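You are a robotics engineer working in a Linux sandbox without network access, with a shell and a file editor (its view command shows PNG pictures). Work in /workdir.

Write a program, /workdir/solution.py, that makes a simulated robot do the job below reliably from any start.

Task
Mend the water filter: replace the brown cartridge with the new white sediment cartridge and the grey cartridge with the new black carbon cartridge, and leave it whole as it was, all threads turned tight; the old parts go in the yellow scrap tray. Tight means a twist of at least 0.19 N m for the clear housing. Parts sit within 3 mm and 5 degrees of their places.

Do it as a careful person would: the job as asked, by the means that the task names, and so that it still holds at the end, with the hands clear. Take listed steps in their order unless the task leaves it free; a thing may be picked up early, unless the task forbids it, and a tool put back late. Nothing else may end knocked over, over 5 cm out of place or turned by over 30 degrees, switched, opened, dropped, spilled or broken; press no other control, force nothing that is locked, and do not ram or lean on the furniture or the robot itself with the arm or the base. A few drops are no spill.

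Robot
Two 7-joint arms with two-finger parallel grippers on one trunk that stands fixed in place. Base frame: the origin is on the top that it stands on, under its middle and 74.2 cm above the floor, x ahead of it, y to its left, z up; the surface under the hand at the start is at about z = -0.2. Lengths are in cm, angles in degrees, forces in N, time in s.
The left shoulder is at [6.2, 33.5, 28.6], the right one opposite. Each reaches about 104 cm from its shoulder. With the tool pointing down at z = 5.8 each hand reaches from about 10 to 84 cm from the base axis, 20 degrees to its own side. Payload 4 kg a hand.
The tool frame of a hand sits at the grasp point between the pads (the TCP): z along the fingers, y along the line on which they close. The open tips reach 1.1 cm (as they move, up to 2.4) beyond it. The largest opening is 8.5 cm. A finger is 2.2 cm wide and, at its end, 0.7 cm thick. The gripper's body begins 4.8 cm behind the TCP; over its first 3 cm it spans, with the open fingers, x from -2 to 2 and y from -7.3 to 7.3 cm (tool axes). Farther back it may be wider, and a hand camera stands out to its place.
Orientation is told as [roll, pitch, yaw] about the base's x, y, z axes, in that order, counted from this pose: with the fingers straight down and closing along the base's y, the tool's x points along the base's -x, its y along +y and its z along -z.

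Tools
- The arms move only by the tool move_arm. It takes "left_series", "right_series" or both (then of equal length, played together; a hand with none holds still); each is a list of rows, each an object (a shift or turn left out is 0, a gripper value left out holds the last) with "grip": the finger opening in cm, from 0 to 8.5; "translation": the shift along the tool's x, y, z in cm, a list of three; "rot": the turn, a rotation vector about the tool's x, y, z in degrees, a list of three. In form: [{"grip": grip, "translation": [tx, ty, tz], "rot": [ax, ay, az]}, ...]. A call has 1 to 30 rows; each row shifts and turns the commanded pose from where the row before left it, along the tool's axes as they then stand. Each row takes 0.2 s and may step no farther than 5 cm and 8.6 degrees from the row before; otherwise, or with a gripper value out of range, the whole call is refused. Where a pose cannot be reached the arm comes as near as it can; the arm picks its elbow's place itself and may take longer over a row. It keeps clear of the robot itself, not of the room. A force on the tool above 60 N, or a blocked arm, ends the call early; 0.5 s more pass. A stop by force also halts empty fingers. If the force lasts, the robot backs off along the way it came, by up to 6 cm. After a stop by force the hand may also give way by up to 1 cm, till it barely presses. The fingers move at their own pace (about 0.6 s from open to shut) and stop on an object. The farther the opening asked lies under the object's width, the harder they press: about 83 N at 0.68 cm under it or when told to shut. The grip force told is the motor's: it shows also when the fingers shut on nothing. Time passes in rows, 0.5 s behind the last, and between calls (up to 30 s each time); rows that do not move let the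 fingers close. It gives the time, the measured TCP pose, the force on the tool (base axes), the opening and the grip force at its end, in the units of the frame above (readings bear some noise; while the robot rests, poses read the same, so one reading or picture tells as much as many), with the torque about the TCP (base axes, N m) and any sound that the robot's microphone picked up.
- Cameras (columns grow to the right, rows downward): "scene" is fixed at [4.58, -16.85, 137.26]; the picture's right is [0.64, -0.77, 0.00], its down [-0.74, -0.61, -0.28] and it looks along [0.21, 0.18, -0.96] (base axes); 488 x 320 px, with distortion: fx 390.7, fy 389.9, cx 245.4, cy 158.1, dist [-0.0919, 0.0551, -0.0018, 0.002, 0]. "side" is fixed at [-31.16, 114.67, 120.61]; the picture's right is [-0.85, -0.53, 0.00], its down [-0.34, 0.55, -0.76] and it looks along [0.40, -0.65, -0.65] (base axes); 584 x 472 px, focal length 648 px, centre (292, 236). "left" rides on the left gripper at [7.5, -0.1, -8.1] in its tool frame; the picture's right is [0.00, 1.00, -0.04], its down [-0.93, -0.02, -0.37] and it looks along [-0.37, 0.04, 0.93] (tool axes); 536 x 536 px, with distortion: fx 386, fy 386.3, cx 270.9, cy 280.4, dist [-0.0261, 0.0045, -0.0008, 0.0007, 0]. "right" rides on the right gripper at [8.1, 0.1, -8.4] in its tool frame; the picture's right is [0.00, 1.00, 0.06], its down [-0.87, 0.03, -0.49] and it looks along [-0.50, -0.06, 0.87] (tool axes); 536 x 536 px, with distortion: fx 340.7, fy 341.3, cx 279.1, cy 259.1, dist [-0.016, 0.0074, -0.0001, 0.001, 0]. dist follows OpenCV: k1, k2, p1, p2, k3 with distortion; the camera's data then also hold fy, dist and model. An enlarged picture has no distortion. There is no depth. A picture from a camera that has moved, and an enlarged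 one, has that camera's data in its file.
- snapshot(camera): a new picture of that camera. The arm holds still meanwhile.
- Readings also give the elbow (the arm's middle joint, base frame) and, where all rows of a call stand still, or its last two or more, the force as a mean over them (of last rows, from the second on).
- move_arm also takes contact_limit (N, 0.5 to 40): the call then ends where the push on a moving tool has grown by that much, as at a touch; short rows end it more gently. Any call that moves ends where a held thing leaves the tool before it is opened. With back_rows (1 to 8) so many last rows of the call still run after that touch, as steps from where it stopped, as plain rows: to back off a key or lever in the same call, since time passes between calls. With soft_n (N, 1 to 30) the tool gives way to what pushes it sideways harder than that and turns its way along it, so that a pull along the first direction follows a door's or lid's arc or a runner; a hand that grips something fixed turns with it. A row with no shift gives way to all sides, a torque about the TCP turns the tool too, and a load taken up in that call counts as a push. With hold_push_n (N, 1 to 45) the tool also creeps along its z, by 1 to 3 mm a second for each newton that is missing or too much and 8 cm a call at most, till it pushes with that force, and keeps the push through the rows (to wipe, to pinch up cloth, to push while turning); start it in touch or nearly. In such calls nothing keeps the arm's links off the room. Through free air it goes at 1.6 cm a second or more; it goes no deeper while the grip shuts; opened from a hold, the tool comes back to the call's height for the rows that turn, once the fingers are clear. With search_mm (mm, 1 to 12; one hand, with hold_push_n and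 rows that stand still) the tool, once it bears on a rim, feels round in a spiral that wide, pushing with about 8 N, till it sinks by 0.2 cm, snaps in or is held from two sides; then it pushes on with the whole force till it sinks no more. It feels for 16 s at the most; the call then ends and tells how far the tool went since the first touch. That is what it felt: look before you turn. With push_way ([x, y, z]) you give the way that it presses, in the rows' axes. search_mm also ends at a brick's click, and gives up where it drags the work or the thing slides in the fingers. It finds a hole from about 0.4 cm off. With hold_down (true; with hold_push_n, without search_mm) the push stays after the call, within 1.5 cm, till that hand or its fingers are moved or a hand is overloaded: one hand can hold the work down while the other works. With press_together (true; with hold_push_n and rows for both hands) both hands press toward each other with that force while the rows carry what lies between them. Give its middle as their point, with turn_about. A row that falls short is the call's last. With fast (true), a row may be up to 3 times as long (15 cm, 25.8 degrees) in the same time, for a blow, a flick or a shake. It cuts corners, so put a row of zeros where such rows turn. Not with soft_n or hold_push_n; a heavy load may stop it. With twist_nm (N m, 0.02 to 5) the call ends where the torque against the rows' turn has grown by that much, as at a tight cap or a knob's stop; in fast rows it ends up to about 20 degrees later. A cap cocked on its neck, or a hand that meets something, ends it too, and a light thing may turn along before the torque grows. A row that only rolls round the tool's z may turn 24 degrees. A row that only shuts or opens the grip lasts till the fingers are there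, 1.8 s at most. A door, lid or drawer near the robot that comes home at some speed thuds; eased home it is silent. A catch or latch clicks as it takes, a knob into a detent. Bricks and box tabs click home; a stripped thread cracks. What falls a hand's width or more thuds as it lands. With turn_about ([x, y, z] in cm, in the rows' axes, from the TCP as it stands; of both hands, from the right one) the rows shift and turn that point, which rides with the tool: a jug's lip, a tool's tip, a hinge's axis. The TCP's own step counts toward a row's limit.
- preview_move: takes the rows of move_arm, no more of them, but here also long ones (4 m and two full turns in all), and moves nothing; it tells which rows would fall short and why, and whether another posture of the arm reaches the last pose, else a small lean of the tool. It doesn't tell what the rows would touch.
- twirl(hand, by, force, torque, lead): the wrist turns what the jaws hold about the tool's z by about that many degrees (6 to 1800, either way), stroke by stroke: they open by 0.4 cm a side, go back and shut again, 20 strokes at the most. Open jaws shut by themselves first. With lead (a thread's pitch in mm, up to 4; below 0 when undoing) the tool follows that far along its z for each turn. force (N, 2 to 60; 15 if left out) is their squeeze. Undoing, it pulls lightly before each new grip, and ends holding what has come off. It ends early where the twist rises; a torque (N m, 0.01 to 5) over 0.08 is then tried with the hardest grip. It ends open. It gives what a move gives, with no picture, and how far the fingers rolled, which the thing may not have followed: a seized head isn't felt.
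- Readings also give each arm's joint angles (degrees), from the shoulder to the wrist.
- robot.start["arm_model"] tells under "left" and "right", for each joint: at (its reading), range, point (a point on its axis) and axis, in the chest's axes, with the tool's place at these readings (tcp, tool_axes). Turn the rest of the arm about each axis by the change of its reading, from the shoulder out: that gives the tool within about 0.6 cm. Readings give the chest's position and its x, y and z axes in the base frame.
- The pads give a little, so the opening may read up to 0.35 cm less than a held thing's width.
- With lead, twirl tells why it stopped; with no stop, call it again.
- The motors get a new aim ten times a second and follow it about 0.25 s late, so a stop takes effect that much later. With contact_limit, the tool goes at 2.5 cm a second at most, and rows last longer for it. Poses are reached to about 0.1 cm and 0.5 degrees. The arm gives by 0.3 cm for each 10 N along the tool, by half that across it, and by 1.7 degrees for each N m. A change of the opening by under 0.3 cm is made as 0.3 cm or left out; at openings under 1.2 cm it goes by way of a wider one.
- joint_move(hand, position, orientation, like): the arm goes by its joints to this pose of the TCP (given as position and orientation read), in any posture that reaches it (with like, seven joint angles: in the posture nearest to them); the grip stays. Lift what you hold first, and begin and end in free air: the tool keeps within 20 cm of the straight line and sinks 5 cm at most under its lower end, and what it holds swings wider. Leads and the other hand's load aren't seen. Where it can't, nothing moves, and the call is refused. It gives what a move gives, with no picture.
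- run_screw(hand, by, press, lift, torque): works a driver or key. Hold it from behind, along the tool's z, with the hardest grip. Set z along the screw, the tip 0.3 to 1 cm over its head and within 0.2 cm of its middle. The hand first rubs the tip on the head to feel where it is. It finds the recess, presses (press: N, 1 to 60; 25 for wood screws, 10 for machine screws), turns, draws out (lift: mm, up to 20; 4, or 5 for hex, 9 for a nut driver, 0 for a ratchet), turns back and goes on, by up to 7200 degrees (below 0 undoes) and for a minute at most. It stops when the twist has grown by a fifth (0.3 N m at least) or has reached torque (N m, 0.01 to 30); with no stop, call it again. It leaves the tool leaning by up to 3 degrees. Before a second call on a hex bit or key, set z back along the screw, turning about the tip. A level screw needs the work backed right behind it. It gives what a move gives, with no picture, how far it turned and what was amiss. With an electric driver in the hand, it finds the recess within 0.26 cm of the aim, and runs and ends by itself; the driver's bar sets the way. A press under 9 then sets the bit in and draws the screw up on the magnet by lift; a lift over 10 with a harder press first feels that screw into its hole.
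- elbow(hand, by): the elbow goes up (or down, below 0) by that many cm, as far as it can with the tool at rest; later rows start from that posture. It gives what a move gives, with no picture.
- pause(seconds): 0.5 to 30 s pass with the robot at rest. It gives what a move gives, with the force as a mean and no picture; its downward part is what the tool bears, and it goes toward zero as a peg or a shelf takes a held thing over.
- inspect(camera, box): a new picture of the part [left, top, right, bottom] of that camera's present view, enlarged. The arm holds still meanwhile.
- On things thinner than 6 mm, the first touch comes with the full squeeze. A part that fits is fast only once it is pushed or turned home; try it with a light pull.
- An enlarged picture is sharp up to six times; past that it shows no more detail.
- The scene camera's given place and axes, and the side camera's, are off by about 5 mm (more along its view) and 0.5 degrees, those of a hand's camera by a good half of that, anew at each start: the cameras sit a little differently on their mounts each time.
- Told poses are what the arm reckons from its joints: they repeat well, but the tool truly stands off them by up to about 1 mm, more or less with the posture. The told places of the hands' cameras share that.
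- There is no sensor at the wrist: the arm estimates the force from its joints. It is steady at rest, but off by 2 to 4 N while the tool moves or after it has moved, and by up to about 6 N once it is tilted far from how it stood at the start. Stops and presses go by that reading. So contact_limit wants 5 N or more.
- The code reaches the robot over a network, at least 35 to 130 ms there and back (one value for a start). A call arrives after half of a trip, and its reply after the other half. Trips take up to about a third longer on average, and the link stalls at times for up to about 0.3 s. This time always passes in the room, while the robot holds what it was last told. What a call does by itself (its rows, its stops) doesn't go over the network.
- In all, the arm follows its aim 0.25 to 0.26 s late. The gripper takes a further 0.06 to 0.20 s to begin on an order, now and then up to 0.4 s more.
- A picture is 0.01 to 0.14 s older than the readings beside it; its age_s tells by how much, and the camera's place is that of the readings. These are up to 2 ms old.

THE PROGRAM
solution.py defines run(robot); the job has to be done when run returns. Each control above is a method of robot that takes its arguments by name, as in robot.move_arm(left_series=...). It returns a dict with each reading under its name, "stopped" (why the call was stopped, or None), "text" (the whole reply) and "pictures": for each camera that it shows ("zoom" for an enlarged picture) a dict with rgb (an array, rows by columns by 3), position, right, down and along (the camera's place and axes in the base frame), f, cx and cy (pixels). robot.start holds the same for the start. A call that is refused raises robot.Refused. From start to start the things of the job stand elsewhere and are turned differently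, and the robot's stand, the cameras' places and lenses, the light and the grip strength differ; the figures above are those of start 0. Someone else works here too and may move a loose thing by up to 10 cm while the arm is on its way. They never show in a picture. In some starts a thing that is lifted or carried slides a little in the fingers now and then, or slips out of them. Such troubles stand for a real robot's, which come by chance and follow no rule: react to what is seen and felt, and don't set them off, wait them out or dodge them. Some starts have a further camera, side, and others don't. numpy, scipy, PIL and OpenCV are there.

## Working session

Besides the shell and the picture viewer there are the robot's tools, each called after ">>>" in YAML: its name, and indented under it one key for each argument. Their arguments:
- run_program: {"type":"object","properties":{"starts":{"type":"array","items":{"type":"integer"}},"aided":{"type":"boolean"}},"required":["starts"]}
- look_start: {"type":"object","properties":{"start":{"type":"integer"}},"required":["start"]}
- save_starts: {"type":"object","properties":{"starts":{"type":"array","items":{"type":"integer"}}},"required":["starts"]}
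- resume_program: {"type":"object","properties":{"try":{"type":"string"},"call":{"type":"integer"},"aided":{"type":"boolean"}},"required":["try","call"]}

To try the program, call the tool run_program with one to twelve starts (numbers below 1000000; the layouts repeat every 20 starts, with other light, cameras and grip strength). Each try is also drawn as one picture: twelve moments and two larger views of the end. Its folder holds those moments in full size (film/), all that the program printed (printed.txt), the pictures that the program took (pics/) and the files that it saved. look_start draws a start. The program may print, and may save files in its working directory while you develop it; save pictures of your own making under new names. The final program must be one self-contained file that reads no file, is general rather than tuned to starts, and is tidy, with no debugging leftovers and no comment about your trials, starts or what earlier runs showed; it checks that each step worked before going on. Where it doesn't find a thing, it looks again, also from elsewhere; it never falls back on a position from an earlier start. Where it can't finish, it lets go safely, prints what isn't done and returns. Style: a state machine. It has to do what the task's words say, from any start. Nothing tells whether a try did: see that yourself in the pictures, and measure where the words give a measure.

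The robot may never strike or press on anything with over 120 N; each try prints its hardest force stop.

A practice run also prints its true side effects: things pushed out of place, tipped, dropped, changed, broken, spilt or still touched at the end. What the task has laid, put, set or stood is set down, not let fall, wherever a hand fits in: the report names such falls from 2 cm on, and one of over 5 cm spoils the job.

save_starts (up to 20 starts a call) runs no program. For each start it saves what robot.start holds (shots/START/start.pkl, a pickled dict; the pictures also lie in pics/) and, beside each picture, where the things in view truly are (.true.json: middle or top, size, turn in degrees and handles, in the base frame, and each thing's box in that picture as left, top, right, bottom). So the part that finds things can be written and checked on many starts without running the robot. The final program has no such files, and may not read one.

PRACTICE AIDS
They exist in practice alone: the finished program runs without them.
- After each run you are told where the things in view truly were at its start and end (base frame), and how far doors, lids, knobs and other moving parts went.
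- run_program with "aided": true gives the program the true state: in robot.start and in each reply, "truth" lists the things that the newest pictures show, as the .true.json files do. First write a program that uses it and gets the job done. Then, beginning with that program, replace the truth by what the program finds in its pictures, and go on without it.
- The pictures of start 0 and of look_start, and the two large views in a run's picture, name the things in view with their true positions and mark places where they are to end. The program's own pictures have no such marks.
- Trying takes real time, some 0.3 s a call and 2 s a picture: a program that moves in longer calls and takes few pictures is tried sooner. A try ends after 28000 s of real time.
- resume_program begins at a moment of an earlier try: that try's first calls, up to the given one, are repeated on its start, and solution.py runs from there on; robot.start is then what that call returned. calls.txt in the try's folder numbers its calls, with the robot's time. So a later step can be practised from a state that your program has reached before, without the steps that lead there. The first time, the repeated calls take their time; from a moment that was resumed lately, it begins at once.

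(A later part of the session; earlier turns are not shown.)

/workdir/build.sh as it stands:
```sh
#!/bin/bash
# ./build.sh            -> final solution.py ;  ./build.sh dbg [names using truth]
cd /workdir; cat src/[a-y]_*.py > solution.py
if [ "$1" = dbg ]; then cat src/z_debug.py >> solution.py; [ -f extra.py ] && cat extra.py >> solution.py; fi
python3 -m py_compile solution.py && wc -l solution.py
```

```bash
cd /workdir && cat src/c_find.py; cat sim.py
```

```text
# ---------------------------------------------------------------- finding things

def grid(centre, reach, step):
    span = np.arange(-reach, reach + step / 2, step)
    return np.asarray(centre, float) + np.array([(x, y, 0.0) for x in span for y in span])


def colour_share(views, colour, points):
    """The mean amount of a colour at each point over the views that show it, and their number."""
    values, shown = map(np.array, zip(*(view.look_up(colour, points) for view in views)))
    return (values * shown).sum(0) / np.maximum(shown.sum(0), 1), shown.sum(0)


def contrast(view, colour, inside, outside):
    """For stacks of point pairs across an outline: how much more colour lies inside, and the share in view."""
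    (inner, inner_shown), (outer, outer_shown) = view.look_up(colour, inside), view.look_up(colour, outside)
    shown = inner_shown & outer_shown
    step = np.clip((inner - outer) / 0.3, -1, 1)
    return (step * shown).sum(-1) / np.maximum(shown.sum(-1), 1), shown.mean(-1)


def pooled(contrasts):
    """One score from several views; an outline that is hardly in view scores low."""
    scores, shares = map(np.array, zip(*contrasts))
    weights = shares ** 2
    return (scores * weights).sum(0) / (weights.sum(0) + 0.3)


def outline_score(views, colour, shape):
    return pooled(contrast(view, colour, shape.outline(view.origin, -0.35, 7), shape.outline(view.origin, 0.5, 7))
                  for view in views)


def best_poses(views, colour, radius, height, centres, most):
    """The best few distinct upright cylinders of a colour about these centres, each with its score."""
    probes = centres[:, None] + 0.8 * radius * turn(UP, np.arange(0, 360, 90))[..., 0]
    centres = centres[colour_share(views, colour, probes)[0].mean(1) > 0.12]
    scores = outline_score(views, colour, Cylinder(centres, UP, radius, height)) if len(centres) else np.zeros(1)
    found = []
    while len(found) < most and scores.max() > 0.1:
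        best = int(np.argmax(scores))
        found.append((float(scores[best]), Cylinder(centres[best], UP, radius, height)))
        scores[np.linalg.norm(centres - centres[best], axis=1) < 2 * radius] = 0
    return found


def edge_match(view, kind, shapes, blur, count):
    """How well the sides and rims of a stack of parts lie on a picture's edges, and the share of them in view."""
    centre, axis = (np.float32(v @ view.axes)[:, None] for v in (shapes.centre - view.origin, shapes.axis))
    radius, height = float(shapes.radius), float(shapes.height)
    rise = -np.sum(centre * axis, -1, keepdims=True)
    across = 1e-4 - centre - rise * axis
    facing = unit(across)
    sideways = np.cross(axis, facing)
    grazing = np.minimum(radius / np.linalg.norm(across, axis=-1, keepdims=True), 0.999)
    angle = np.linspace(0, 2 * np.pi, count, endpoint=False, dtype=np.float32)[:, None]
    outward, around = (np.cos(a) * facing + np.sin(a) * sideways for a in (angle, angle + np.pi / 2))
    lines = []
    for level, size in kind.rims:
        visible = (0 < level < 1) | (rise * (2 * level - 1) > height / 2) | ((size > 0.8) & (np.cos(angle) > grazing))
        lines.append((centre + (level - 0.5) * height * axis + size * radius * outward, around * visible))
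    run = np.linspace(-0.4, 0.4, 1 + round(count * height / radius / 10), dtype=np.float32)[:, None]
    for side in (-1, 1):
        points = centre + run * height * axis + radius * (grazing * facing + side * np.sqrt(1 - grazing ** 2) * sideways)
        lines.append((points, np.broadcast_to(axis, points.shape)))
    points, tangents = (np.concatenate(column, 1) for column in zip(*lines))
    rays = points[..., :2] / np.maximum(points[..., 2:], 0.1)
    x, y = np.moveaxis(tangents[..., :2] - rays * tangents[..., 2:], -1, 0)
    pixels, length = rays * np.float32(view.focal) + np.float32(view.middle), np.hypot(x, y) + 1e-6
    spread = min(round(blur * view.focal[0] / np.median(np.linalg.norm(centre, axis=-1))), 6)
    edges, shown = view.sample(view.edges(spread), pixels), view.shows(pixels)
    match = (edges[..., 0] * (y * y - x * x) - edges[..., 1] * 2 * x * y) / length
    starts = np.cumsum([0] + [points.shape[1] for points, _ in lines[:-1]])
    matched, in_view = (np.add.reduceat(values * shown, starts, 1) for values in (match, length))
    # Averaging the lines' roots rates a fair match of all lines over a perfect match of some.
    score = (np.sqrt(np.maximum(matched * in_view, 0)).sum(1) / (in_view.sum(1) + 1e-3)) ** 2
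    return score, in_view.sum(1) / length.sum(1)


def likeness(views, kind, shapes, blur, count=12):
    """How much each pose of a stack looks like a part of this kind, from 0 to about 1."""
    matches = np.zeros((len(views), 2, len(shapes.centre)))
    for match, view in zip(matches, views):
        near = np.flatnonzero(np.abs(view.project(shapes.centre) / view.middle - 1).max(1) < 1.2)
        for chunk in np.array_split(near, 1 + len(near) // 4000) if len(near) else ():
            some = replace(shapes, centre=shapes.centre[chunk], axis=shapes.axis[chunk])
            amount, shown = view.look_up(kind.colour, some.outline(view.origin, -0.5, 2))
            match[:, chunk] = edge_match(view, kind, some, blur, count)
            match[0, chunk] *= ramp((amount * shown).sum(1) / np.maximum(shown.sum(1), 1), 0.05, 0.45)
    return pooled(matches)


def refine(views, kind, shape, shifts, tilts):
    """The best pose near a given one, and its likeness.

    The rows of `shifts` and `tilts` span how far the centre and the axis are expected to be off.
    """
    spans = np.array([[*shift, 0, 0, 0] for shift in shifts] + [[0, 0, 0, *tilt] for tilt in tilts])
    random = np.random.default_rng(0)

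    def poses(changes):
        offsets = changes @ spans
        return replace(shape, centre=shape.centre + offsets[..., :3], axis=unit(shape.axis + offsets[..., 3:]))

    change, spread = np.zeros(len(spans)), np.eye(len(spans))
    for blur in np.geomspace(0.3, 0.05, 12):
        trials = random.multivariate_normal(change, spread, 50 * len(spans))
        scores = likeness(views, kind, poses(trials), blur, 24) - 0.004 * np.sum(trials ** 2, 1)
        best = trials[np.argsort(-scores)[:len(trials) // 8]]
        change, spread = best.mean(0), 0.7 * np.cov(best.T) + 0.3 * spread
    return float(likeness(views, kind, poses(change[None]), 0.06, 24)[0]), poses(change)


def refine_level(views, kind, shape):
    """As `refine`, for a part that keeps its slope."""
    return refine(views, kind, shape, 0.5 * np.eye(3), [] if shape.upright else [0.1 * np.cross(UP, shape.axis)])


def resting_axes(kind):
    """The ways in which a part may stand or lie."""
    lying = turn(UP, np.arange(0, 180, 12))[..., 0]
    axes = np.vstack([UP, lying])
    return axes if kind.reversible else np.vstack([axes, -axes])


def find_part(views, kind, model, ground, taken, most=10):
    """The likeliest pose of a part that rests on one of the ground points, clear of all that is `taken`."""
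    def free(shapes):
        span = max(model.height / 2 - model.radius, 0)
        cores = shapes.centre[..., None, :] + shapes.axis[..., None, :] * np.array([[-span], [0], [span]])
        return np.min([thing.distance(cores) for thing in taken], axis=(0, -1)) > 0.5 * min(model.radius, model.height / 2)

    centres, axes, promising = [], [], {}
    for axis in resting_axes(kind):
        rise = round(replace(model, axis=axis).rise, 2)
        if rise not in promising:
            points = ground + UP * rise
            points = points[np.min([thing.distance(points) for thing in taken], 0) > 0.5]
            share, seen = colour_share(views, kind.colour, points)
            promising[rise] = points[np.argsort(-share * np.minimum(seen, 2))]
        centres.append(promising[rise][:2000 if axis[2] == 0 else 12000])
        axes.append(np.tile(axis, (len(centres[-1]), 1)))
    stack = replace(model, centre=np.concatenate(centres), axis=np.concatenate(axes))
    scores = likeness(views, kind, stack, 0.3, 10)
    options = []
    for _ in range(most):
        index = int(np.argmax(scores))
        guess = replace(model, centre=stack.centre[index], axis=stack.axis[index])
        alike = np.abs(stack.axis @ guess.axis) if kind.reversible else stack.axis @ guess.axis
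        scores[(np.linalg.norm(stack.centre - guess.centre, axis=1) < 2) & (alike > 0.8)] = -1
        options.append(refine_level(views, kind, guess))
    options.sort(key=lambda option: -option[0])
    for _, level in [option for option in options if not option[1].upright][:2]:
        for slope in (-0.5, -0.2, 0.2, 0.5):
            guess = replace(level, axis=unit(level.axis + slope * UP))
            score, shape = refine(views, kind, guess, np.diag([0.5, 0.5, 0.9]), [0.2 * UP, 0.1 * np.cross(UP, level.axis)])
            options.append((score - 0.06, shape))
    return max((option for option in options if free(option[1])), key=lambda option: option[0], default=(0.0, None))


def find_edges(view, colour, curve, reach):
    """Where a colour ends, sought across a closed curve: the pixels, their normals and weights."""
    pixels = view.project(curve)
    tangents = unit(np.roll(pixels, -1, 0) - np.roll(pixels, 1, 0))
    normals = tangents[:, ::-1] * [1, -1]
    normals *= np.sign(np.sum(normals * (pixels - pixels.mean(0))))
    span = max(3.0, reach * view.focal[0] / np.linalg.norm(curve.mean(0) - view.origin))
    offsets = np.arange(-round(span) - 4, round(span) + 4.25, 0.5)
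    lines = pixels[:, None] + offsets[:, None] * normals[:, None]
    amount, rgb, shown = view.sample(view.colour(colour), lines), view.sample(view.rgb, lines), view.shows(lines)
    offsets = offsets[4:-4]
    fall = (amount[:, :-8] - amount[:, 8:]) * (shown[:, :-8] & shown[:, 8:])
    rough = np.argmax(fall * np.exp(-0.5 * (offsets / span) ** 2), 1)
    change = np.linalg.norm(rgb[:, 2:-6] - rgb[:, 6:-2], axis=-1)
    change *= np.abs(offsets - offsets[rough, None]) <= 2
    peak = np.maximum(change - 0.7 * change.max(1, keepdims=True), 0) + 1e-9
    exact = (peak * offsets).sum(1) / peak.sum(1)
    weights = ramp(fall[np.arange(len(fall)), rough], 0.04, 0.25) * view.shows(pixels)
    return pixels + exact[:, None] * normals, normals, weights


def fit_curves(curves, spreads, reaches=(0.7, 0.4, 0.2, 0.15)):
    """Shift a model until its curves lie on the pictures' edges.

    `curves(change)` lists (view, colour, closed curve); `spreads` tells how far each entry of the
    change is expected to go. Returns the change and the share of the visible curves found.
    """
    spreads = np.asarray(spreads, float)
    change = np.zeros(len(spreads))
    for reach in reaches:
        edges = [find_edges(view, colour, curve, reach) for view, colour, curve in curves(change)]
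        weights = np.concatenate([weight for _, _, weight in edges])

        def misses(trial):
            return np.concatenate([np.sum((view.project(curve) - pixels) * normals, 1)
                                   for (view, _, curve), (pixels, normals, _) in zip(curves(trial), edges)])

        def residuals(trial):
            miss, softness = misses(trial), 4 * reach
            softened = np.sign(miss) * softness * np.sqrt(np.log1p((miss / softness) ** 2))
            return np.concatenate([weights * softened, trial / spreads])

        change = least_squares(residuals, change, x_scale=spreads, diff_step=None, max_nfev=12).x
    shown = sum(view.shows(view.project(curve)).sum() for view, _, curve in curves(change))
    return change, float(np.sum((weights > 0.3) & (np.abs(misses(change)) < 2)) / max(shown, 12))


def pair_up(options):
    """The best of some pairs of scored blue shapes that are spaced like the filter's seats, or None."""
    pairs = [(one + other, a, b) for (one, a), (other, b) in options if 8.8 < level_distance(a.centre, b.centre) < 13]
    return max(pairs, key=lambda pair: pair[0])[1:] if pairs else None


def find_seated_caps(views):
    """The two blue caps inside the housings, or None."""
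    places = grid([42, 0, 0], 36, 0.6)
    centres = np.concatenate([places + UP * z for z in np.arange(13.0, 17.6, 0.75)])
    found = [option for option in best_poses(views, "blue", 1.6, 2.0, centres, most=6) if option[0] > 0.35]
    return pair_up((a, b) for a, b in combinations(found, 2) if abs(a[1].centre[2] - b[1].centre[2]) < 1.6)


def fit_seated_caps(views, caps, mounts=()):
    """Refine both caps' places together, and with them the errors of the given camera mounts."""
    known = [mount.copy() for mount in mounts]

    def shapes(change):
        for index, mount in enumerate(mounts):
            mount[:] = known[index] + change[6 + 6 * index:12 + 6 * index]
        z = np.mean([cap.centre[2] for cap in caps]) + change[4]
        centres = [at_height(cap.centre[:2] + change[2 * i:2 * i + 2], z) for i, cap in enumerate(caps)]
        scale = level_distance(*centres) / SEAT_SPACING
        return [Cylinder(centre, UP, CAP.radius * scale + change[5], CAP.height * scale) for centre in centres]

    def curves(change):
        return [(view, "blue", cap.outline(view.origin)) for cap in shapes(change) for view in views]

    change, support = fit_curves(curves, [0.6] * 5 + [0.05] + [0.3] * 6 * len(mounts))
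    return shapes(change), support


def find_tray(views, floor, around, reach):
    """The yellow tray as a box, or None."""
    rim = floor + TRAY_HEIGHT
    run = np.linspace(-0.8, 0.8, 7)
    square = np.array([point for t in run for point in ((t, -1, 0), (t, 1, 0), (-1, t, 0), (1, t, 0))])
    centres = grid(at_height(around, rim - 0.5), reach, 0.7)
    share, seen = colour_share(views, "yellow", centres)
    centres = centres[np.argsort(-share * np.minimum(seen, 2))[:700]]
    best = (0.45, None, None)
    for yaw in range(0, 90, 5):
        edge = square @ turn(UP, yaw).T
        inside, outside = (centres[:, None] + edge * (TRAY_SIDE / 2 + margin) for margin in (-1.0, 1.0))
        scores = pooled(contrast(view, "yellow", inside, outside) for view in views)
        if scores.max() > best[0]:
            best = (scores.max(), centres[scores > scores.max() - 0.02].mean(0), yaw)
    _, centre, yaw = best
    if centre is None:
        return None

    def tray(change):
        return Box(at_height(centre, floor + TRAY_HEIGHT / 2) + change[:3], turn(UP, yaw + change[3]),
                   np.array([TRAY_SIDE + change[4], TRAY_SIDE + change[5], TRAY_HEIGHT]))

    change, support = fit_curves(lambda change: [(view, "yellow", tray(change).contour(view.origin)) for view in views],
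                                 [1, 1, 0.4, 5, 1.5, 1.5], (1.3, 0.7, 0.4, 0.25))
    return tray(change) if support > 0.4 else None


def find_leaflet(views, table, deck, shoulders):
    """The leaning leaflet and the wall behind it as boxes, or None."""
    slope = np.array([LEAFLET_LEAN, 0, LEAFLET_HEIGHT])
    half = LEAFLET_WIDTH / 2
    inside = [slope * 0.03 + (0, y, 0) for y in np.linspace(1 - half, half - 1, 16)]
    outside = [(-0.8, y, 0) for y in np.linspace(1 - half, half - 1, 16)]
    for side, share in product((-1, 1), np.linspace(0.04, 0.5, 8)):
        inside.append(slope * share + (0, side * (half - 0.8), 0))
        outside.append(slope * share + (0, side * (half + 0.8), 0))
    shifts = np.array(list(product(np.arange(4, 24, 0.8), np.arange(-16, 16, 0.8), [0])))
    best = (0.3, None, None)
    for side, skew in product((90, -90), range(-32, 33, 2)):
        axes = turn(UP, bearing(deck.axes[:, 0]) + side + skew)
        feet = at_height(deck.position, table) + shifts @ axes.T
        inner, outer = (feet[:, None] + np.array(points) @ axes.T for points in (inside, outside))
        scores = pooled(contrast(view, "white", inner, outer) for view in views)
        if scores.max() > best[0]:
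            best = (scores.max(), feet[np.argmax(scores)], axes)
    if best[1] is None:
        return None
    foot, axes = best[1:]
    sheet = axes @ turn(ACROSS, np.degrees(np.arctan2(LEAFLET_LEAN, LEAFLET_HEIGHT)))
    wall = max(LEAFLET_DEPTH, *((shoulder - foot) @ axes[:, 0] + 9.5 for shoulder in shoulders))
    return [Box(foot + axes @ slope / 2 + sheet[:, 0], sheet, (3, LEAFLET_WIDTH + 1, np.linalg.norm(slope) + 1)),
            Box(foot + axes[:, 0] * (wall + 20), axes, (40, 300, 300))]


def find_clear_ground(views, deck, board):
    """Points of the board, and of the table beside it, with plain ground all round them."""
    reach = 50
    points = grid(at_height(deck.position, board - BOARD_THICKNESS / 2), reach, 1.0)
    pixels = [view.project(points) for view in views]
    logs = np.array([view.sample(view.log, place) for view, place in zip(views, pixels)])
    hidden = ~np.array([view.shows(place) for view, place in zip(views, pixels)])
    tints = np.ma.array(logs - 0.8 * logs.mean(-1, keepdims=True), mask=np.repeat(hidden[..., None], 3, -1))
    tints = np.ma.median(tints, 0).filled(9)
    off_base = np.linalg.norm(points - deck.position, axis=1)
    seen, grey = ~hidden.all(0), np.ptp(tints, axis=1) < 0.2
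    on_board = np.linalg.norm(tints - np.median(tints[seen & grey & (off_base < 20)], 0), axis=1) < 0.16
    on_table = np.linalg.norm(tints - np.median(tints[seen & ~on_board], 0), axis=1) < 0.2
    disc = cv2.getStructuringElement(cv2.MORPH_ELLIPSE, (9, 9))
    spots = []
    for ground, level in ((on_board & (off_base < 40), board), (on_table & ~on_board, board - BOARD_THICKNESS)):
        clear = cv2.erode(ground.reshape(2 * reach + 1, -1).astype(np.uint8), disc, borderValue=0).ravel() > 0
        spots.append(points[clear & (points[:, 0] > 15)] * [1, 1, 0] + UP * level)
    return np.concatenate(spots)


# offline run of the state machine with a fake robot: python3 sim.py DROP_PROB starts...
from rd import *
import io,contextlib
def truth(n):
    T=[]
    for f in glob.glob(f'/workdir/shots/{n}/**/*.true.json',recursive=True):
        t=json.load(open(f)); T+=t['things'] if isinstance(t,dict) else t
    return T
class Sim:
    Refused=KeyError
    def __init__(s,n,p,seed=0):
        s.start=pickle.load(open(f'/workdir/shots/{n}/start.pkl','rb')); s.T=truth(n)+truth((n+20)%40); s.r={k:v for k,v in s.start.items() if k.startswith(('left_','right_'))}; s.t=0; s.rolled=Counter(); s.n=n; s.p=p; s.rng=np.random.default_rng(n+100*seed); s.drops=[]; s.true={}
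    def arm(s,h): return s.J.arms[h=='right']
    def put(s,h,pose):
        s.r[h+'_position']=pose.position; s.r[h+'_orientation']=Rotation.from_matrix(pose.axes@FINGERS_DOWN).as_euler('xyz',degrees=True); s.r[h+'_joint angles']=s.arm(h).solve(pose)
    def out(s,stopped=None): return dict(s.r,stopped=stopped,text='heard: snap')
    def pause(s,seconds): return s.out()
    def level(s,p):
        return s.J.bench.board if s.boardbox.distance(p)<0 else s.J.bench.table
    def joint_move(s,hand,position,orientation,like):
        a=s.arm(hand); b=s.J.bench; s.t+=1+np.abs(like-a.joints).max()/20
        if a.part and s.r[hand+'_grip_force']>6 and s.rng.random()<s.p and len(s.drops)<2:
            for k in range(999):
                ax=heading(s.rng.uniform(0,360)) if s.rng.random()<(.4 if a.part.kind is CAP else .9) else UP*(1 if a.part.kind is not CAP else s.rng.choice([1,-1]))
                sh=replace(a.held,axis=ax); c=a.held.centre+s.rng.normal(size=3)*(3+k/10); sh.centre=at_height(c,s.level(c)+sh.rise+.4*(b.tray.distance(at_height(c,b.board+1))<0))
                sp=max(sh.height/2-sh.radius,0)
                if c[0]>15 and min(t.distance(sh.centre+np.outer([-sp,0,sp],ax)).min() for t in b.things([a.part]))>sh.radius: break
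            s.true[a.part]=sh; s.drops.append((a.part.kind.name,sh.centre.round(),ax.round(1))); s.r[hand+'_grip_force']=0; return s.out('left the tool')
        s.put(hand,a.chain(np.array(like))[2]); s.r[hand+'_contact_force']=[0,0,0]; return s.out()
    def move_arm(s,left_series=None,right_series=None,**k):
        h='left' if left_series else 'right'; a=s.arm(h); b=s.J.bench; pose=a.pose; s.t+=.7; s.r[h+'_contact_force']=[0,0,0]
        if k.get('hold_down'):
            s.r[h+'_contact_force']=[0,0,30]; pose=pose.raised(-1.2); s.put(h,pose.turned(turn(unit(np.cross(pose.axes[:,2],UP)),s.rng.uniform(2,6)),pose.position)); return s.out()
        for row in left_series or right_series:
            s.t+=.2
            if 'grip' in row:
                near=[p for p in b.parts if p.shape is not None and p.place is not Place.LOST and p.shape.distance(pose.carry([(0,0,1.5)]))[0]<.6 and 2*p.shape.radius>row['grip']>0]
                s.r[h+'_width']=2*near[0].shape.radius if near else row['grip']; s.r[h+'_grip_force']=80*bool(near)
            new=Pose(pose.position+pose.axes@row.get('translation',[0,0,0]),pose.axes@Rotation.from_rotvec(row.get('rot',[0,0,0]),degrees=True).as_matrix())
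            if 'twist_nm' in k and a.part:
                if s.rolled[a.part]+row['rot'][2]>0: s.put(h,pose); return s.out('torque')
                s.rolled[a.part]=max(s.rolled[a.part]+row['rot'][2],-790)
            if 'contact_limit' in k and a.part and new.position[2]<pose.position[2]:
                l=a.load.out_of(new); hm=b.home(a.part)
                z=hm.foot[2]+.65*(a.part.kind is HOUSING) if level_distance(hm.centre,l.centre)<.5 else b.board+.4 if b.tray.distance(at_height(l.centre,b.board+1))<0 else s.level(l.centre)
                if l.centre[2]-l.rise<z: s.put(h,pose); return s.out('force')
            pose=new
        s.put(h,pose); return s.out()
def survey(E):
    s=E.link.robot; b,P=E.bench,E.pilot; T=lambda n:tt(s.T,n)
    p,q=(np.array(T(n)[0]['centre']) for n in('brown cartridge','grey cartridge'))
    b.deck=None; b.fixtures=[standing(MAST_FOOT,5.5,40)]+[standing(at_height(a.shoulder,0),6,18) for a in P.arms]; E.sweep()
    b.scale=level_distance(p,q)/10.2; b.set_deck(Pose((p+q)/2-UP*4.4*b.scale,turn(UP,bearing(q-p))))
    t=T('water filter leaflet')[0]; A=turn(UP,t['yaw']+90); foot=at_height(t['centre'],b.table)-A[:,0]*9.65; sh=A@turn(ACROSS,27)
    wall=max(LEAFLET_DEPTH,*((a.shoulder-foot)@A[:,0]+9.5 for a in P.arms))
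    b.fixtures+=[Box(foot+A@[6.75,0,13.25]+sh[:,0],sh,(3,43,31)),Box(foot+A[:,0]*(wall+20),A,(40,300,300))]
    for a in P.arms: E.look_at(b.deck.position+UP*10,5,[a])
    t=T('yellow scrap tray')[0]; b.tray=Box(np.array(t['centre']),turn(UP,t['yaw']),np.array(t['size']))
    for x in b.seats:
        x.new.shape=tshape(dict(truth=s.T),x.new.kind,np.array(T(x.new.kind.name)[0]['centre']),b.scale); x.new.place=Place.LOOSE; E.look_at(x.new.shape.centre,3)
    t=(T('grey board') or [dict(centre=[29.6,-11.8,0.1],yaw=-93,size=[68,27])])[0]; s.boardbox=Box(at_height(t['centre'],b.board),turn(UP,t['yaw']),(t['size'][0],t['size'][1],99)); g=grid(at_height(b.deck.position,b.board),50,1.0); d=s.boardbox.distance(g)
    g[d>0,2]-=1; ok=((d<-4.5)|((d>4.5)&((g-t['centre'])@A[:,0]>-35)&((g-t['centre'])@A[:,1]<47)))&(g[:,0]>15)&(b.fixtures[-1].distance(g)>LEAFLET_DEPTH-3)
    b.spots=g[ok&(np.min([x.distance(g+UP) for x in b.things()+[b.tray]],0)>5.5)]
Eyes.survey=survey
for n in('view','overview','track','track_filter','track_tray'): setattr(Eyes,n,lambda *a:None)
def search(E,part):
    E.look_at(at_height(part.shape.centre,E.bench.board+3),4); part.shape=E.link.robot.true[part]; part.place=Place.LOOSE
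Eyes.search=search
Eyes.check_result=lambda E:(E.look_at(E.bench.tray.centre+UP*3,3),E.look_at(E.bench.deck.position+UP*6,3))
def go(n,p=0,seed=0):
    s=Sim(n,p,seed); s.J=J=Job(s); o=io.StringIO(); t=time.time()
    with contextlib.redirect_stdout(o): J.run()
    L=o.getvalue().splitlines()
    print(n,'OK' if L[-1].startswith('The') else 'FAIL',J.fitter and J.fitter.side[0],J.stroke,f't{s.t:.0f} cpu{time.time()-t:.0f}',{k[:48]:v for k,v in Counter(L[:-1]).items()} or '',[(k[1].kind.name[:5],v) for k,v in J.tries.items() if k[0] is State.STAND] or '',str(s.drops).replace('array','').replace('  ',' ') if s.drops and len(L)>1 else '',flush=True); return J
def plot(J,extra=(),pts=()):
    I=np.full((536,536,3),255,np.uint8); b=J.bench; k=4.6; f=lambda p:(np.stack([268-np.array(p)[...,1]*k,480-np.array(p)[...,0]*k],-1)).astype(np.int32)
    for p in b.spots: cv2.circle(I,f(p).tolist(),1,(150,220,150),-1)
    for s in b.things():
        if isinstance(s,Box): cv2.polylines(I,[cv2.convexHull(f(s.outline(0)))],True,(0,0,0))
        else: cv2.polylines(I,[f(s.outline(s.centre+UP*999+.1))],True,(0,0,255))
    for B in [J.brace_room,*extra]:
        for c,r in zip(B.centres,B.radii): cv2.circle(I,f(c).tolist(),int(r*k),(255,int(np.clip(c[2]*4,0,230)),0),1)
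    for p in pts: cv2.circle(I,f(p).tolist(),3,(255,0,255),-1)
    return I
if __name__=='__main__':
    for n in sys.argv[2:]: go(int(n)%40,float(sys.argv[1]),int(n)//40)
```

```bash
cd /workdir && rm -f extra.py && ./build.sh dbg && nproc
```

```text
2019 solution.py
2
```

>>> run_program:
  starts: [200,201,202,206,207,209,210,211,213,214]
  aided: true

```text
start 200: the program ran to its end; ended at 1227 s after 518 calls; force stops 0; side effects: none; picture: runs/017_start200/film.png
truly, at the start (base frame, cm): white sediment cartridge middle [32.7, 34.4, 5.2], turned -34.0 degrees; black carbon cartridge middle [51.3, 29.2, 4.2], turned -144.0 degrees; blue end cap middle [36.8, 7.7, 14.2], turned -87.0 degrees; clear housing middle [36.8, 7.7, 10.5], turned 164.0 degrees; blue end cap middle [37.3, -2.5, 14.2], turned -87.0 degrees; clear housing middle [37.3, -2.5, 10.4], turned -18.0 degrees; brown cartridge middle [36.8, 7.7, 8.9], turned -87.0 degrees; grey cartridge middle [37.3, -2.5, 8.9], turned -87.0 degrees; scrap top [30.2, -20.8, 1.2], turned 71.0 degrees; water filter leaflet middle [55.3, 0.5, 13.1], turned -94.0 degrees; water filter base middle [37.1, 1.5, 7.7], turned -87.0 degrees; yellow scrap tray middle [30.2, -20.8, 2.0], turned 71.0 degrees; grey board middle [30.7, 3.5, 0.3], turned -94.0 degrees
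truly, at the end (base frame, cm): white sediment cartridge middle [37.0, 7.8, 8.9], turned -80.0 degrees; black carbon cartridge middle [37.4, -2.6, 8.9], turned 110.0 degrees; blue end cap middle [36.9, 7.7, 14.2], turned -145.0 degrees; clear housing middle [36.9, 7.7, 10.3], turned -129.0 degrees; blue end cap middle [37.3, -2.5, 14.2], turned -115.0 degrees; clear housing middle [37.3, -2.5, 10.3], turned 48.0 degrees; brown cartridge middle [25.9, -22.6, 5.6], turned -81.0 degrees; grey cartridge middle [34.3, -19.0, 5.6], turned -143.0 degrees; scrap top [30.1, -20.8, 1.2], turned 71.0 degrees
The filter has its new cartridges and is closed tight; the old ones are in the tray.
real 1993 calls 518

start 201: the program ran to its end; ended at 1778 s after 739 calls; force stops 0; side effects: none; picture: runs/017_start201/film.png
truly, at the start (base frame, cm): white sediment cartridge middle [27.1, 4.6, 5.3], turned 62.0 degrees; black carbon cartridge middle [26.5, 25.9, 4.3], turned -172.0 degrees; blue end cap middle [35.5, -5.6, 15.0], turned -95.0 degrees; clear housing middle [35.5, -5.6, 10.9], turned 18.0 degrees; blue end cap middle [34.6, -16.4, 15.0], turned -95.0 degrees; clear housing middle [34.6, -16.4, 10.8], turned -50.0 degrees; brown cartridge middle [35.5, -5.6, 9.2], turned -95.0 degrees; grey cartridge middle [34.6, -16.4, 9.2], turned -95.0 degrees; scrap top [27.3, -38.5, 0.9], turned 87.0 degrees; water filter leaflet middle [56.5, -11.4, 12.8], turned -93.0 degrees; yellow scrap tray middle [27.3, -38.5, 1.8], turned 87.0 degrees; water filter base middle [35.0, -12.1, 7.9], turned -95.0 degrees; grey board middle [29.6, -11.8, 0.1], turned -93.0 degrees
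truly, at the end (base frame, cm): white sediment cartridge middle [35.6, -5.5, 9.2], turned 38.0 degrees; black carbon cartridge middle [34.8, -16.4, 9.2], turned 86.0 degrees; blue end cap middle [35.6, -5.5, 15.0], turned -107.0 degrees; clear housing middle [35.6, -5.5, 10.8], turned -137.0 degrees; blue end cap middle [34.7, -16.4, 15.0], turned -106.0 degrees; clear housing middle [34.7, -16.4, 10.8], turned -172.0 degrees; brown cartridge middle [31.1, -41.5, 5.6], turned -173.0 degrees; grey cartridge middle [26.1, -35.5, 5.6], turned -80.0 degrees; scrap top [27.3, -38.4, 0.9], turned 87.0 degrees; yellow scrap tray middle [27.3, -38.4, 1.8], turned 87.0 degrees
truly, parts that move: red gift box left inner wall turns from 90 (shut) to 0 (open) degrees: -0 at the start, -0 to -0 on the way, -0 at the end; red gift box left lid wing turns from 90 (shut) to 0 (open) degrees: 0 at the start, 0 to 0 on the way, 0 at the end; red gift box left wall top turns from 90 (shut) to 0 (open) degrees: -0 at the start, -0 to -0 on the way, -0 at the end; red gift box left back ear turns from 90 (shut) to 0 (open) degrees: 0 at the start, 0 to 0 on the way, 0 at the end; red gift box left outer wall turns from 90 (shut) to 0 (open) degrees: -0 at the start, -0 to -0 on the way, -0 at the end
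SCRAP: the scrap tray is not where it was
SCRAP: the scrap tray is not where it was
SCRAP: the scrap tray is not where it was
SCRAP: the scrap tray is not where it was
SCRAP: the scrap tray is not where it was
The filter has its new cartridges and is closed tight; the old ones are in the tray.
real 2584 calls 739

start 202: the program ran to its end; ended at 1241 s after 512 calls; force stops 0; side effects: none; picture: runs/017_start202/film.png
truly, at the start (base frame, cm): white sediment cartridge middle [49.9, 30.6, 4.7], turned -167.0 degrees; black carbon cartridge middle [38.3, 20.7, 5.7], turned 11.0 degrees; blue end cap middle [39.9, -0.8, 15.4], turned -87.0 degrees; clear housing middle [39.9, -0.8, 11.2], turned -87.0 degrees; blue end cap middle [40.5, -11.8, 15.4], turned -87.0 degrees; clear housing middle [40.5, -11.8, 11.2], turned -45.0 degrees; brown cartridge middle [39.9, -0.8, 9.6], turned -87.0 degrees; grey cartridge middle [40.5, -11.8, 9.6], turned -87.0 degrees; scrap top [33.7, -33.2, 1.3], turned 97.0 degrees; water filter base middle [40.3, -7.4, 8.4], turned -87.0 degrees; yellow scrap tray middle [33.7, -33.2, 2.3], turned 97.0 degrees; water filter leaflet middle [59.9, -6.9, 13.2], turned -86.0 degrees; grey board middle [33.5, -8.0, 0.4], turned -86.0 degrees
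truly, at the end (base frame, cm): white sediment cartridge middle [40.3, -0.9, 9.6], turned 147.0 degrees; black carbon cartridge middle [40.7, -12.1, 9.6], turned -10.0 degrees; blue end cap middle [40.2, -1.0, 15.4], turned -105.0 degrees; clear housing middle [40.2, -1.0, 11.2], turned -161.0 degrees; blue end cap middle [40.7, -11.9, 15.4], turned 147.0 degrees; clear housing middle [40.7, -11.9, 11.2], turned 167.0 degrees; brown cartridge middle [38.1, -36.2, 6.1], turned -151.0 degrees; grey cartridge middle [30.8, -30.3, 6.1], turned -79.0 degrees; scrap top [33.9, -33.3, 1.3], turned 97.0 degrees; yellow scrap tray middle [33.9, -33.3, 2.3], turned 97.0 degrees
The filter has its new cartridges and is closed tight; the old ones are in the tray.
real 2090 calls 512

start 206: the program ran to its end; ended at 1286 s after 530 calls; force stops 0; side effects: none; picture: runs/017_start206/film.png
truly, at the start (base frame, cm): white sediment cartridge middle [34.2, 21.2, 5.5], turned 145.0 degrees; black carbon cartridge middle [56.4, 37.2, 1.7], turned 131.0 degrees; blue end cap middle [38.6, 6.9, 14.8], turned -90.0 degrees; clear housing middle [38.6, 6.9, 10.8], turned -90.0 degrees; blue end cap middle [38.6, -3.7, 14.8], turned -90.0 degrees; clear housing middle [38.6, -3.7, 10.8], turned -90.0 degrees; brown cartridge middle [38.6, 6.9, 9.3], turned -90.0 degrees; grey cartridge middle [38.6, -3.7, 9.3], turned -90.0 degrees; scrap top [31.2, -20.7, 1.3], turned 67.0 degrees; yellow scrap tray middle [31.2, -20.7, 2.1], turned 67.0 degrees; water filter base middle [38.6, 0.5, 8.0], turned -90.0 degrees; grey board middle [34.5, 2.1, 0.4], turned -96.0 degrees; water filter leaflet middle [60.8, 3.4, 13.2], turned -97.0 degrees
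truly, at the end (base frame, cm): white sediment cartridge middle [38.8, 6.6, 9.3], turned 148.0 degrees; black carbon cartridge middle [38.8, -4.0, 9.3], turned 69.0 degrees; blue end cap middle [38.7, 6.6, 14.8], turned -105.0 degrees; clear housing middle [38.7, 6.6, 10.8], turned 165.0 degrees; blue end cap middle [38.7, -3.9, 14.8], turned -84.0 degrees; clear housing middle [38.7, -3.9, 10.8], turned 118.0 degrees; brown cartridge middle [27.6, -22.4, 5.8], turned -129.0 degrees; grey cartridge middle [34.9, -19.5, 5.8], turned -82.0 degrees; scrap top [31.2, -20.9, 1.3], turned 67.0 degrees
The filter has its new cartridges and is closed tight; the old ones are in the tray.
real 2037 calls 530

start 207: the program ran to its end; ended at 1768 s after 753 calls; force stops 0; side effects: none; picture: runs/017_start207/film.png
truly, at the start (base frame, cm): white sediment cartridge middle [36.8, 25.1, 4.8], turned -82.0 degrees; black carbon cartridge middle [58.6, 20.3, 1.1], turned 80.0 degrees; blue end cap middle [37.4, -0.8, 14.1], turned -80.0 degrees; clear housing middle [37.4, -0.8, 10.1], turned -10.0 degrees; blue end cap middle [39.2, -11.1, 14.1], turned -80.0 degrees; clear housing middle [39.2, -11.1, 10.2], turned 52.0 degrees; brown cartridge middle [37.4, -0.8, 8.6], turned -80.0 degrees; grey cartridge middle [39.2, -11.1, 8.6], turned -80.0 degrees; scrap top [32.2, -29.3, 0.7], turned 77.0 degrees; water filter base middle [38.5, -7.0, 7.4], turned -80.0 degrees; water filter leaflet middle [60.7, -7.4, 12.6], turned -99.0 degrees; yellow scrap tray middle [32.2, -29.3, 1.5], turned 77.0 degrees; grey board middle [35.0, -3.7, -0.2], turned -97.0 degrees
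truly, at the end (base frame, cm): white sediment cartridge middle [37.6, -0.7, 8.6], turned -115.0 degrees; black carbon cartridge middle [39.5, -10.8, 8.6], turned 175.0 degrees; blue end cap middle [37.6, -0.6, 14.1], turned -78.0 degrees; clear housing middle [37.6, -0.6, 10.1], turned 62.0 degrees; blue end cap middle [39.4, -10.9, 14.1], turned -49.0 degrees; clear housing middle [39.4, -10.9, 10.1], turned -97.0 degrees; brown cartridge middle [29.5, -25.6, 5.2], turned -123.0 degrees; grey cartridge middle [35.3, -29.9, 5.2], turned 119.0 degrees; scrap top [32.3, -29.2, 0.7], turned 77.0 degrees; yellow scrap tray middle [32.3, -29.2, 1.5], turned 77.0 degrees
truly, parts that move: red gift box left lid wing turns from 90 (shut) to 0 (open) degrees: 0 at the start, 0 to 0 on the way, 0 at the end; red gift box left inner wall turns from 90 (shut) to 0 (open) degrees: -0 at the start, -0 to -0 on the way, -0 at the end
SCRAP: the scrap tray is not where it was
SCRAP: the scrap tray is not where it was
SCRAP: the scrap tray is not where it was
CHECK: the scrap tray is not where it was
RELOCATE: the scrap tray is not where it was
CHECK: the scrap tray is not where it was
The filter has its new cartridges and is closed tight; the old ones are in the tray.
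real 2940 calls 753

start 209: the program ran to its end; ended at 1389 s after 558 calls; force stops 0; side effects: none; picture: runs/017_start209/film.png
truly, at the start (base frame, cm): white sediment cartridge middle [36.8, 39.4, 1.6], turned 0.0 degrees; black carbon cartridge middle [45.1, 26.5, 5.4], turned -129.0 degrees; blue end cap middle [37.6, 7.3, 15.0], turned -85.0 degrees; clear housing middle [37.6, 7.3, 10.9], turned -36.0 degrees; blue end cap middle [38.5, -3.4, 15.0], turned -85.0 degrees; clear housing middle [38.5, -3.4, 10.9], turned -2.0 degrees; brown cartridge middle [37.6, 7.3, 9.3], turned -85.0 degrees; grey cartridge middle [38.5, -3.4, 9.3], turned -85.0 degrees; scrap top [32.0, -24.7, 1.2], turned 90.0 degrees; water filter leaflet middle [57.5, -3.4, 13.1], turned -91.0 degrees; water filter base middle [38.2, 0.8, 8.1], turned -85.0 degrees; grey board middle [32.2, 0.5, 0.3], turned -90.0 degrees; yellow scrap tray middle [32.0, -24.7, 2.1], turned 90.0 degrees
truly, at the end (base frame, cm): white sediment cartridge middle [37.9, 7.6, 9.3], turned 93.0 degrees; black carbon cartridge middle [38.7, -3.2, 9.3], turned -162.0 degrees; blue end cap middle [37.7, 7.5, 15.0], turned 102.0 degrees; clear housing middle [37.7, 7.5, 10.9], turned -33.0 degrees; blue end cap middle [38.6, -3.2, 15.0], turned -86.0 degrees; clear housing middle [38.6, -3.2, 10.9], turned 12.0 degrees; brown cartridge middle [29.2, -22.5, 5.8], turned -140.0 degrees; grey cartridge middle [34.7, -26.8, 5.8], turned -77.0 degrees; scrap top [32.1, -24.5, 1.2], turned 90.0 degrees
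The filter has its new cartridges and is closed tight; the old ones are in the tray.
real 2324 calls 558

start 210: the program ran to its end; ended at 1277 s after 517 calls; force stops 0; side effects: none; picture: runs/017_start210/film.png
truly, at the start (base frame, cm): white sediment cartridge middle [19.8, -2.6, 4.8], turned -138.0 degrees; black carbon cartridge middle [23.1, 11.6, 4.8], turned 44.0 degrees; blue end cap middle [42.9, 4.1, 14.1], turned 3.0 degrees; clear housing middle [42.9, 4.1, 10.0], turned 3.0 degrees; blue end cap middle [53.3, 4.8, 14.1], turned 3.0 degrees; clear housing middle [53.3, 4.8, 10.0], turned 3.0 degrees; brown cartridge middle [42.9, 4.1, 8.6], turned 3.0 degrees; grey cartridge middle [53.3, 4.8, 8.6], turned 3.0 degrees; scrap top [75.5, -3.7, 0.7], turned -22.0 degrees; water filter leaflet middle [51.5, 24.5, 12.5], turned -8.0 degrees; water filter base middle [49.2, 4.5, 7.3], turned 3.0 degrees; grey board middle [49.9, -1.9, -0.2], turned -7.0 degrees
truly, at the end (base frame, cm): white sediment cartridge middle [43.0, 4.5, 8.6], turned 171.0 degrees; black carbon cartridge middle [53.6, 4.9, 8.6], turned 140.0 degrees; blue end cap middle [43.0, 4.4, 14.1], turned 29.0 degrees; clear housing middle [43.0, 4.4, 10.0], turned 31.0 degrees; blue end cap middle [53.5, 4.9, 14.1], turned 24.0 degrees; clear housing middle [53.5, 4.9, 10.0], turned -103.0 degrees; brown cartridge middle [71.5, -5.4, 5.2], turned 19.0 degrees; grey cartridge middle [74.0, 0.6, 5.2], turned -30.0 degrees; scrap top [75.6, -3.6, 0.7], turned -22.0 degrees; water filter leaflet middle [51.5, 24.5, 12.5], turned -8.0 degrees; water filter base middle [49.3, 4.7, 7.3], turned 3.0 degrees
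The filter has its new cartridges and is closed tight; the old ones are in the tray.
real 2277 calls 517

start 211: the program ran to its end; ended at 1232 s after 514 calls; force stops 0; side effects: none; picture: runs/017_start211/film.png
truly, at the start (base frame, cm): white sediment cartridge middle [39.5, 25.6, 5.9], turned -76.0 degrees; black carbon cartridge middle [29.2, 10.2, 5.9], turned -28.0 degrees; blue end cap middle [39.4, 0.7, 16.3], turned -100.0 degrees; clear housing middle [39.4, 0.7, 11.9], turned -18.0 degrees; blue end cap middle [37.3, -10.8, 16.3], turned -100.0 degrees; clear housing middle [37.3, -10.8, 12.0], turned 107.0 degrees; brown cartridge middle [39.4, 0.7, 10.1], turned -100.0 degrees; grey cartridge middle [37.3, -10.8, 10.1], turned -100.0 degrees; scrap top [33.4, -31.2, 1.2], turned 75.0 degrees; water filter leaflet middle [57.6, -8.6, 13.1], turned -92.0 degrees; water filter base middle [38.1, -6.3, 8.7], turned -100.0 degrees; yellow scrap tray middle [33.4, -31.2, 2.0], turned 75.0 degrees; grey board middle [32.2, -5.8, 0.3], turned -91.0 degrees
truly, at the end (base frame, cm): white sediment cartridge middle [39.7, 0.8, 10.1], turned -109.0 degrees; black carbon cartridge middle [37.6, -10.8, 10.1], turned -20.0 degrees; blue end cap middle [39.6, 0.8, 16.3], turned -107.0 degrees; clear housing middle [39.6, 0.8, 11.8], turned 175.0 degrees; blue end cap middle [37.5, -10.7, 16.3], turned -103.0 degrees; clear housing middle [37.5, -10.7, 11.8], turned -43.0 degrees; brown cartridge middle [37.2, -29.5, 6.3], turned 152.0 degrees; grey cartridge middle [29.7, -32.9, 6.3], turned 164.0 degrees; scrap top [33.5, -31.1, 1.2], turned 75.0 degrees; yellow scrap tray middle [33.5, -31.1, 2.0], turned 75.0 degrees
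The filter has its new cartridges and is closed tight; the old ones are in the tray.
real 2033 calls 514

start 213: the program did not end by itself; ended at 135 s after 50 calls; force stops 0; side effects: none; picture: runs/017_start213/film.png
truly, at the start (base frame, cm): white sediment cartridge middle [38.6, 28.0, 5.1], turned 83.0 degrees; black carbon cartridge middle [31.2, 20.8, 5.1], turned -127.0 degrees; blue end cap middle [34.2, 5.6, 14.1], turned -90.0 degrees; clear housing middle [34.2, 5.6, 10.2], turned -90.0 degrees; blue end cap middle [34.3, -4.5, 14.1], turned -90.0 degrees; clear housing middle [34.3, -4.5, 10.2], turned -90.0 degrees; brown cartridge middle [34.2, 5.6, 8.8], turned -90.0 degrees; grey cartridge middle [34.3, -4.5, 8.8], turned -90.0 degrees; scrap top [27.8, -23.8, 1.1], turned 97.0 degrees; water filter leaflet middle [53.0, -2.8, 13.0], turned -90.0 degrees; yellow scrap tray middle [27.8, -23.8, 1.9], turned 97.0 degrees; water filter base middle [34.3, -0.5, 7.6], turned -90.0 degrees; grey board middle [27.9, -0.4, 0.2], turned -92.0 degrees
truly, at the end (base frame, cm): white sediment cartridge middle [38.6, 28.0, 5.1], turned 83.0 degrees; black carbon cartridge middle [31.2, 20.8, 5.1], turned -127.0 degrees; blue end cap middle [34.2, 5.6, 14.1], turned -90.0 degrees; clear housing middle [34.2, 5.6, 10.2], turned -90.0 degrees; blue end cap middle [34.3, -4.5, 14.1], turned -90.0 degrees; clear housing middle [34.3, -4.5, 10.2], turned -90.0 degrees; brown cartridge middle [34.2, 5.6, 8.8], turned -90.0 degrees; grey cartridge middle [34.3, -4.5, 8.8], turned -90.0 degrees; scrap top [27.8, -23.8, 1.1], turned 97.0 degrees; water filter base middle [34.3, -0.5, 7.6], turned -90.0 degrees; grey board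 middle [27.9, -0.4, 0.2], turned -92.0 degrees; water filter leaflet middle [53.0, -2.8, 13.0], turned -90.0 degrees

start 214: the program ran to its end; ended at 1716 s after 679 calls; force stops 0; side effects: none; picture: runs/017_start214/film.png
truly, at the start (base frame, cm): white sediment cartridge middle [48.3, 23.8, 4.8], turned 145.0 degrees; black carbon cartridge middle [19.7, 27.6, 5.8], turned 139.0 degrees; blue end cap middle [34.7, 5.5, 16.2], turned -104.0 degrees; clear housing middle [34.7, 5.5, 11.8], turned 13.0 degrees; blue end cap middle [31.9, -5.8, 16.2], turned -104.0 degrees; clear housing middle [31.9, -5.8, 11.7], turned -104.0 degrees; brown cartridge middle [34.7, 5.5, 10.1], turned -104.0 degrees; grey cartridge middle [31.9, -5.8, 10.1], turned -104.0 degrees; scrap top [30.7, -27.0, 1.2], turned 97.0 degrees; water filter leaflet middle [54.0, -4.9, 13.1], turned -88.0 degrees; water filter base middle [33.0, -1.4, 8.7], turned -104.0 degrees; coffee press disc middle [43.6, -13.3, 90.5], turned -86.0 degrees
truly, at the end (base frame, cm): white sediment cartridge middle [34.8, 5.3, 10.1], turned 28.0 degrees; black carbon cartridge middle [32.1, -6.0, 10.1], turned -154.0 degrees; blue end cap middle [34.7, 5.4, 16.2], turned -100.0 degrees; clear housing middle [34.7, 5.4, 11.7], turned 82.0 degrees; blue end cap middle [31.9, -5.9, 16.2], turned -101.0 degrees; clear housing middle [31.9, -5.9, 11.7], turned -88.0 degrees; brown cartridge middle [28.2, -30.2, 6.2], turned 101.0 degrees; grey cartridge middle [33.1, -23.6, 6.2], turned 70.0 degrees; scrap top [30.7, -27.0, 1.2], turned 97.0 degrees
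SCRAP: the scrap tray is not where it was
SCRAP: the scrap tray is not where it was
SCRAP: the scrap tray is not where it was
The filter has its new cartridges and is closed tight; the old ones are in the tray.
real 2562 calls 679
```

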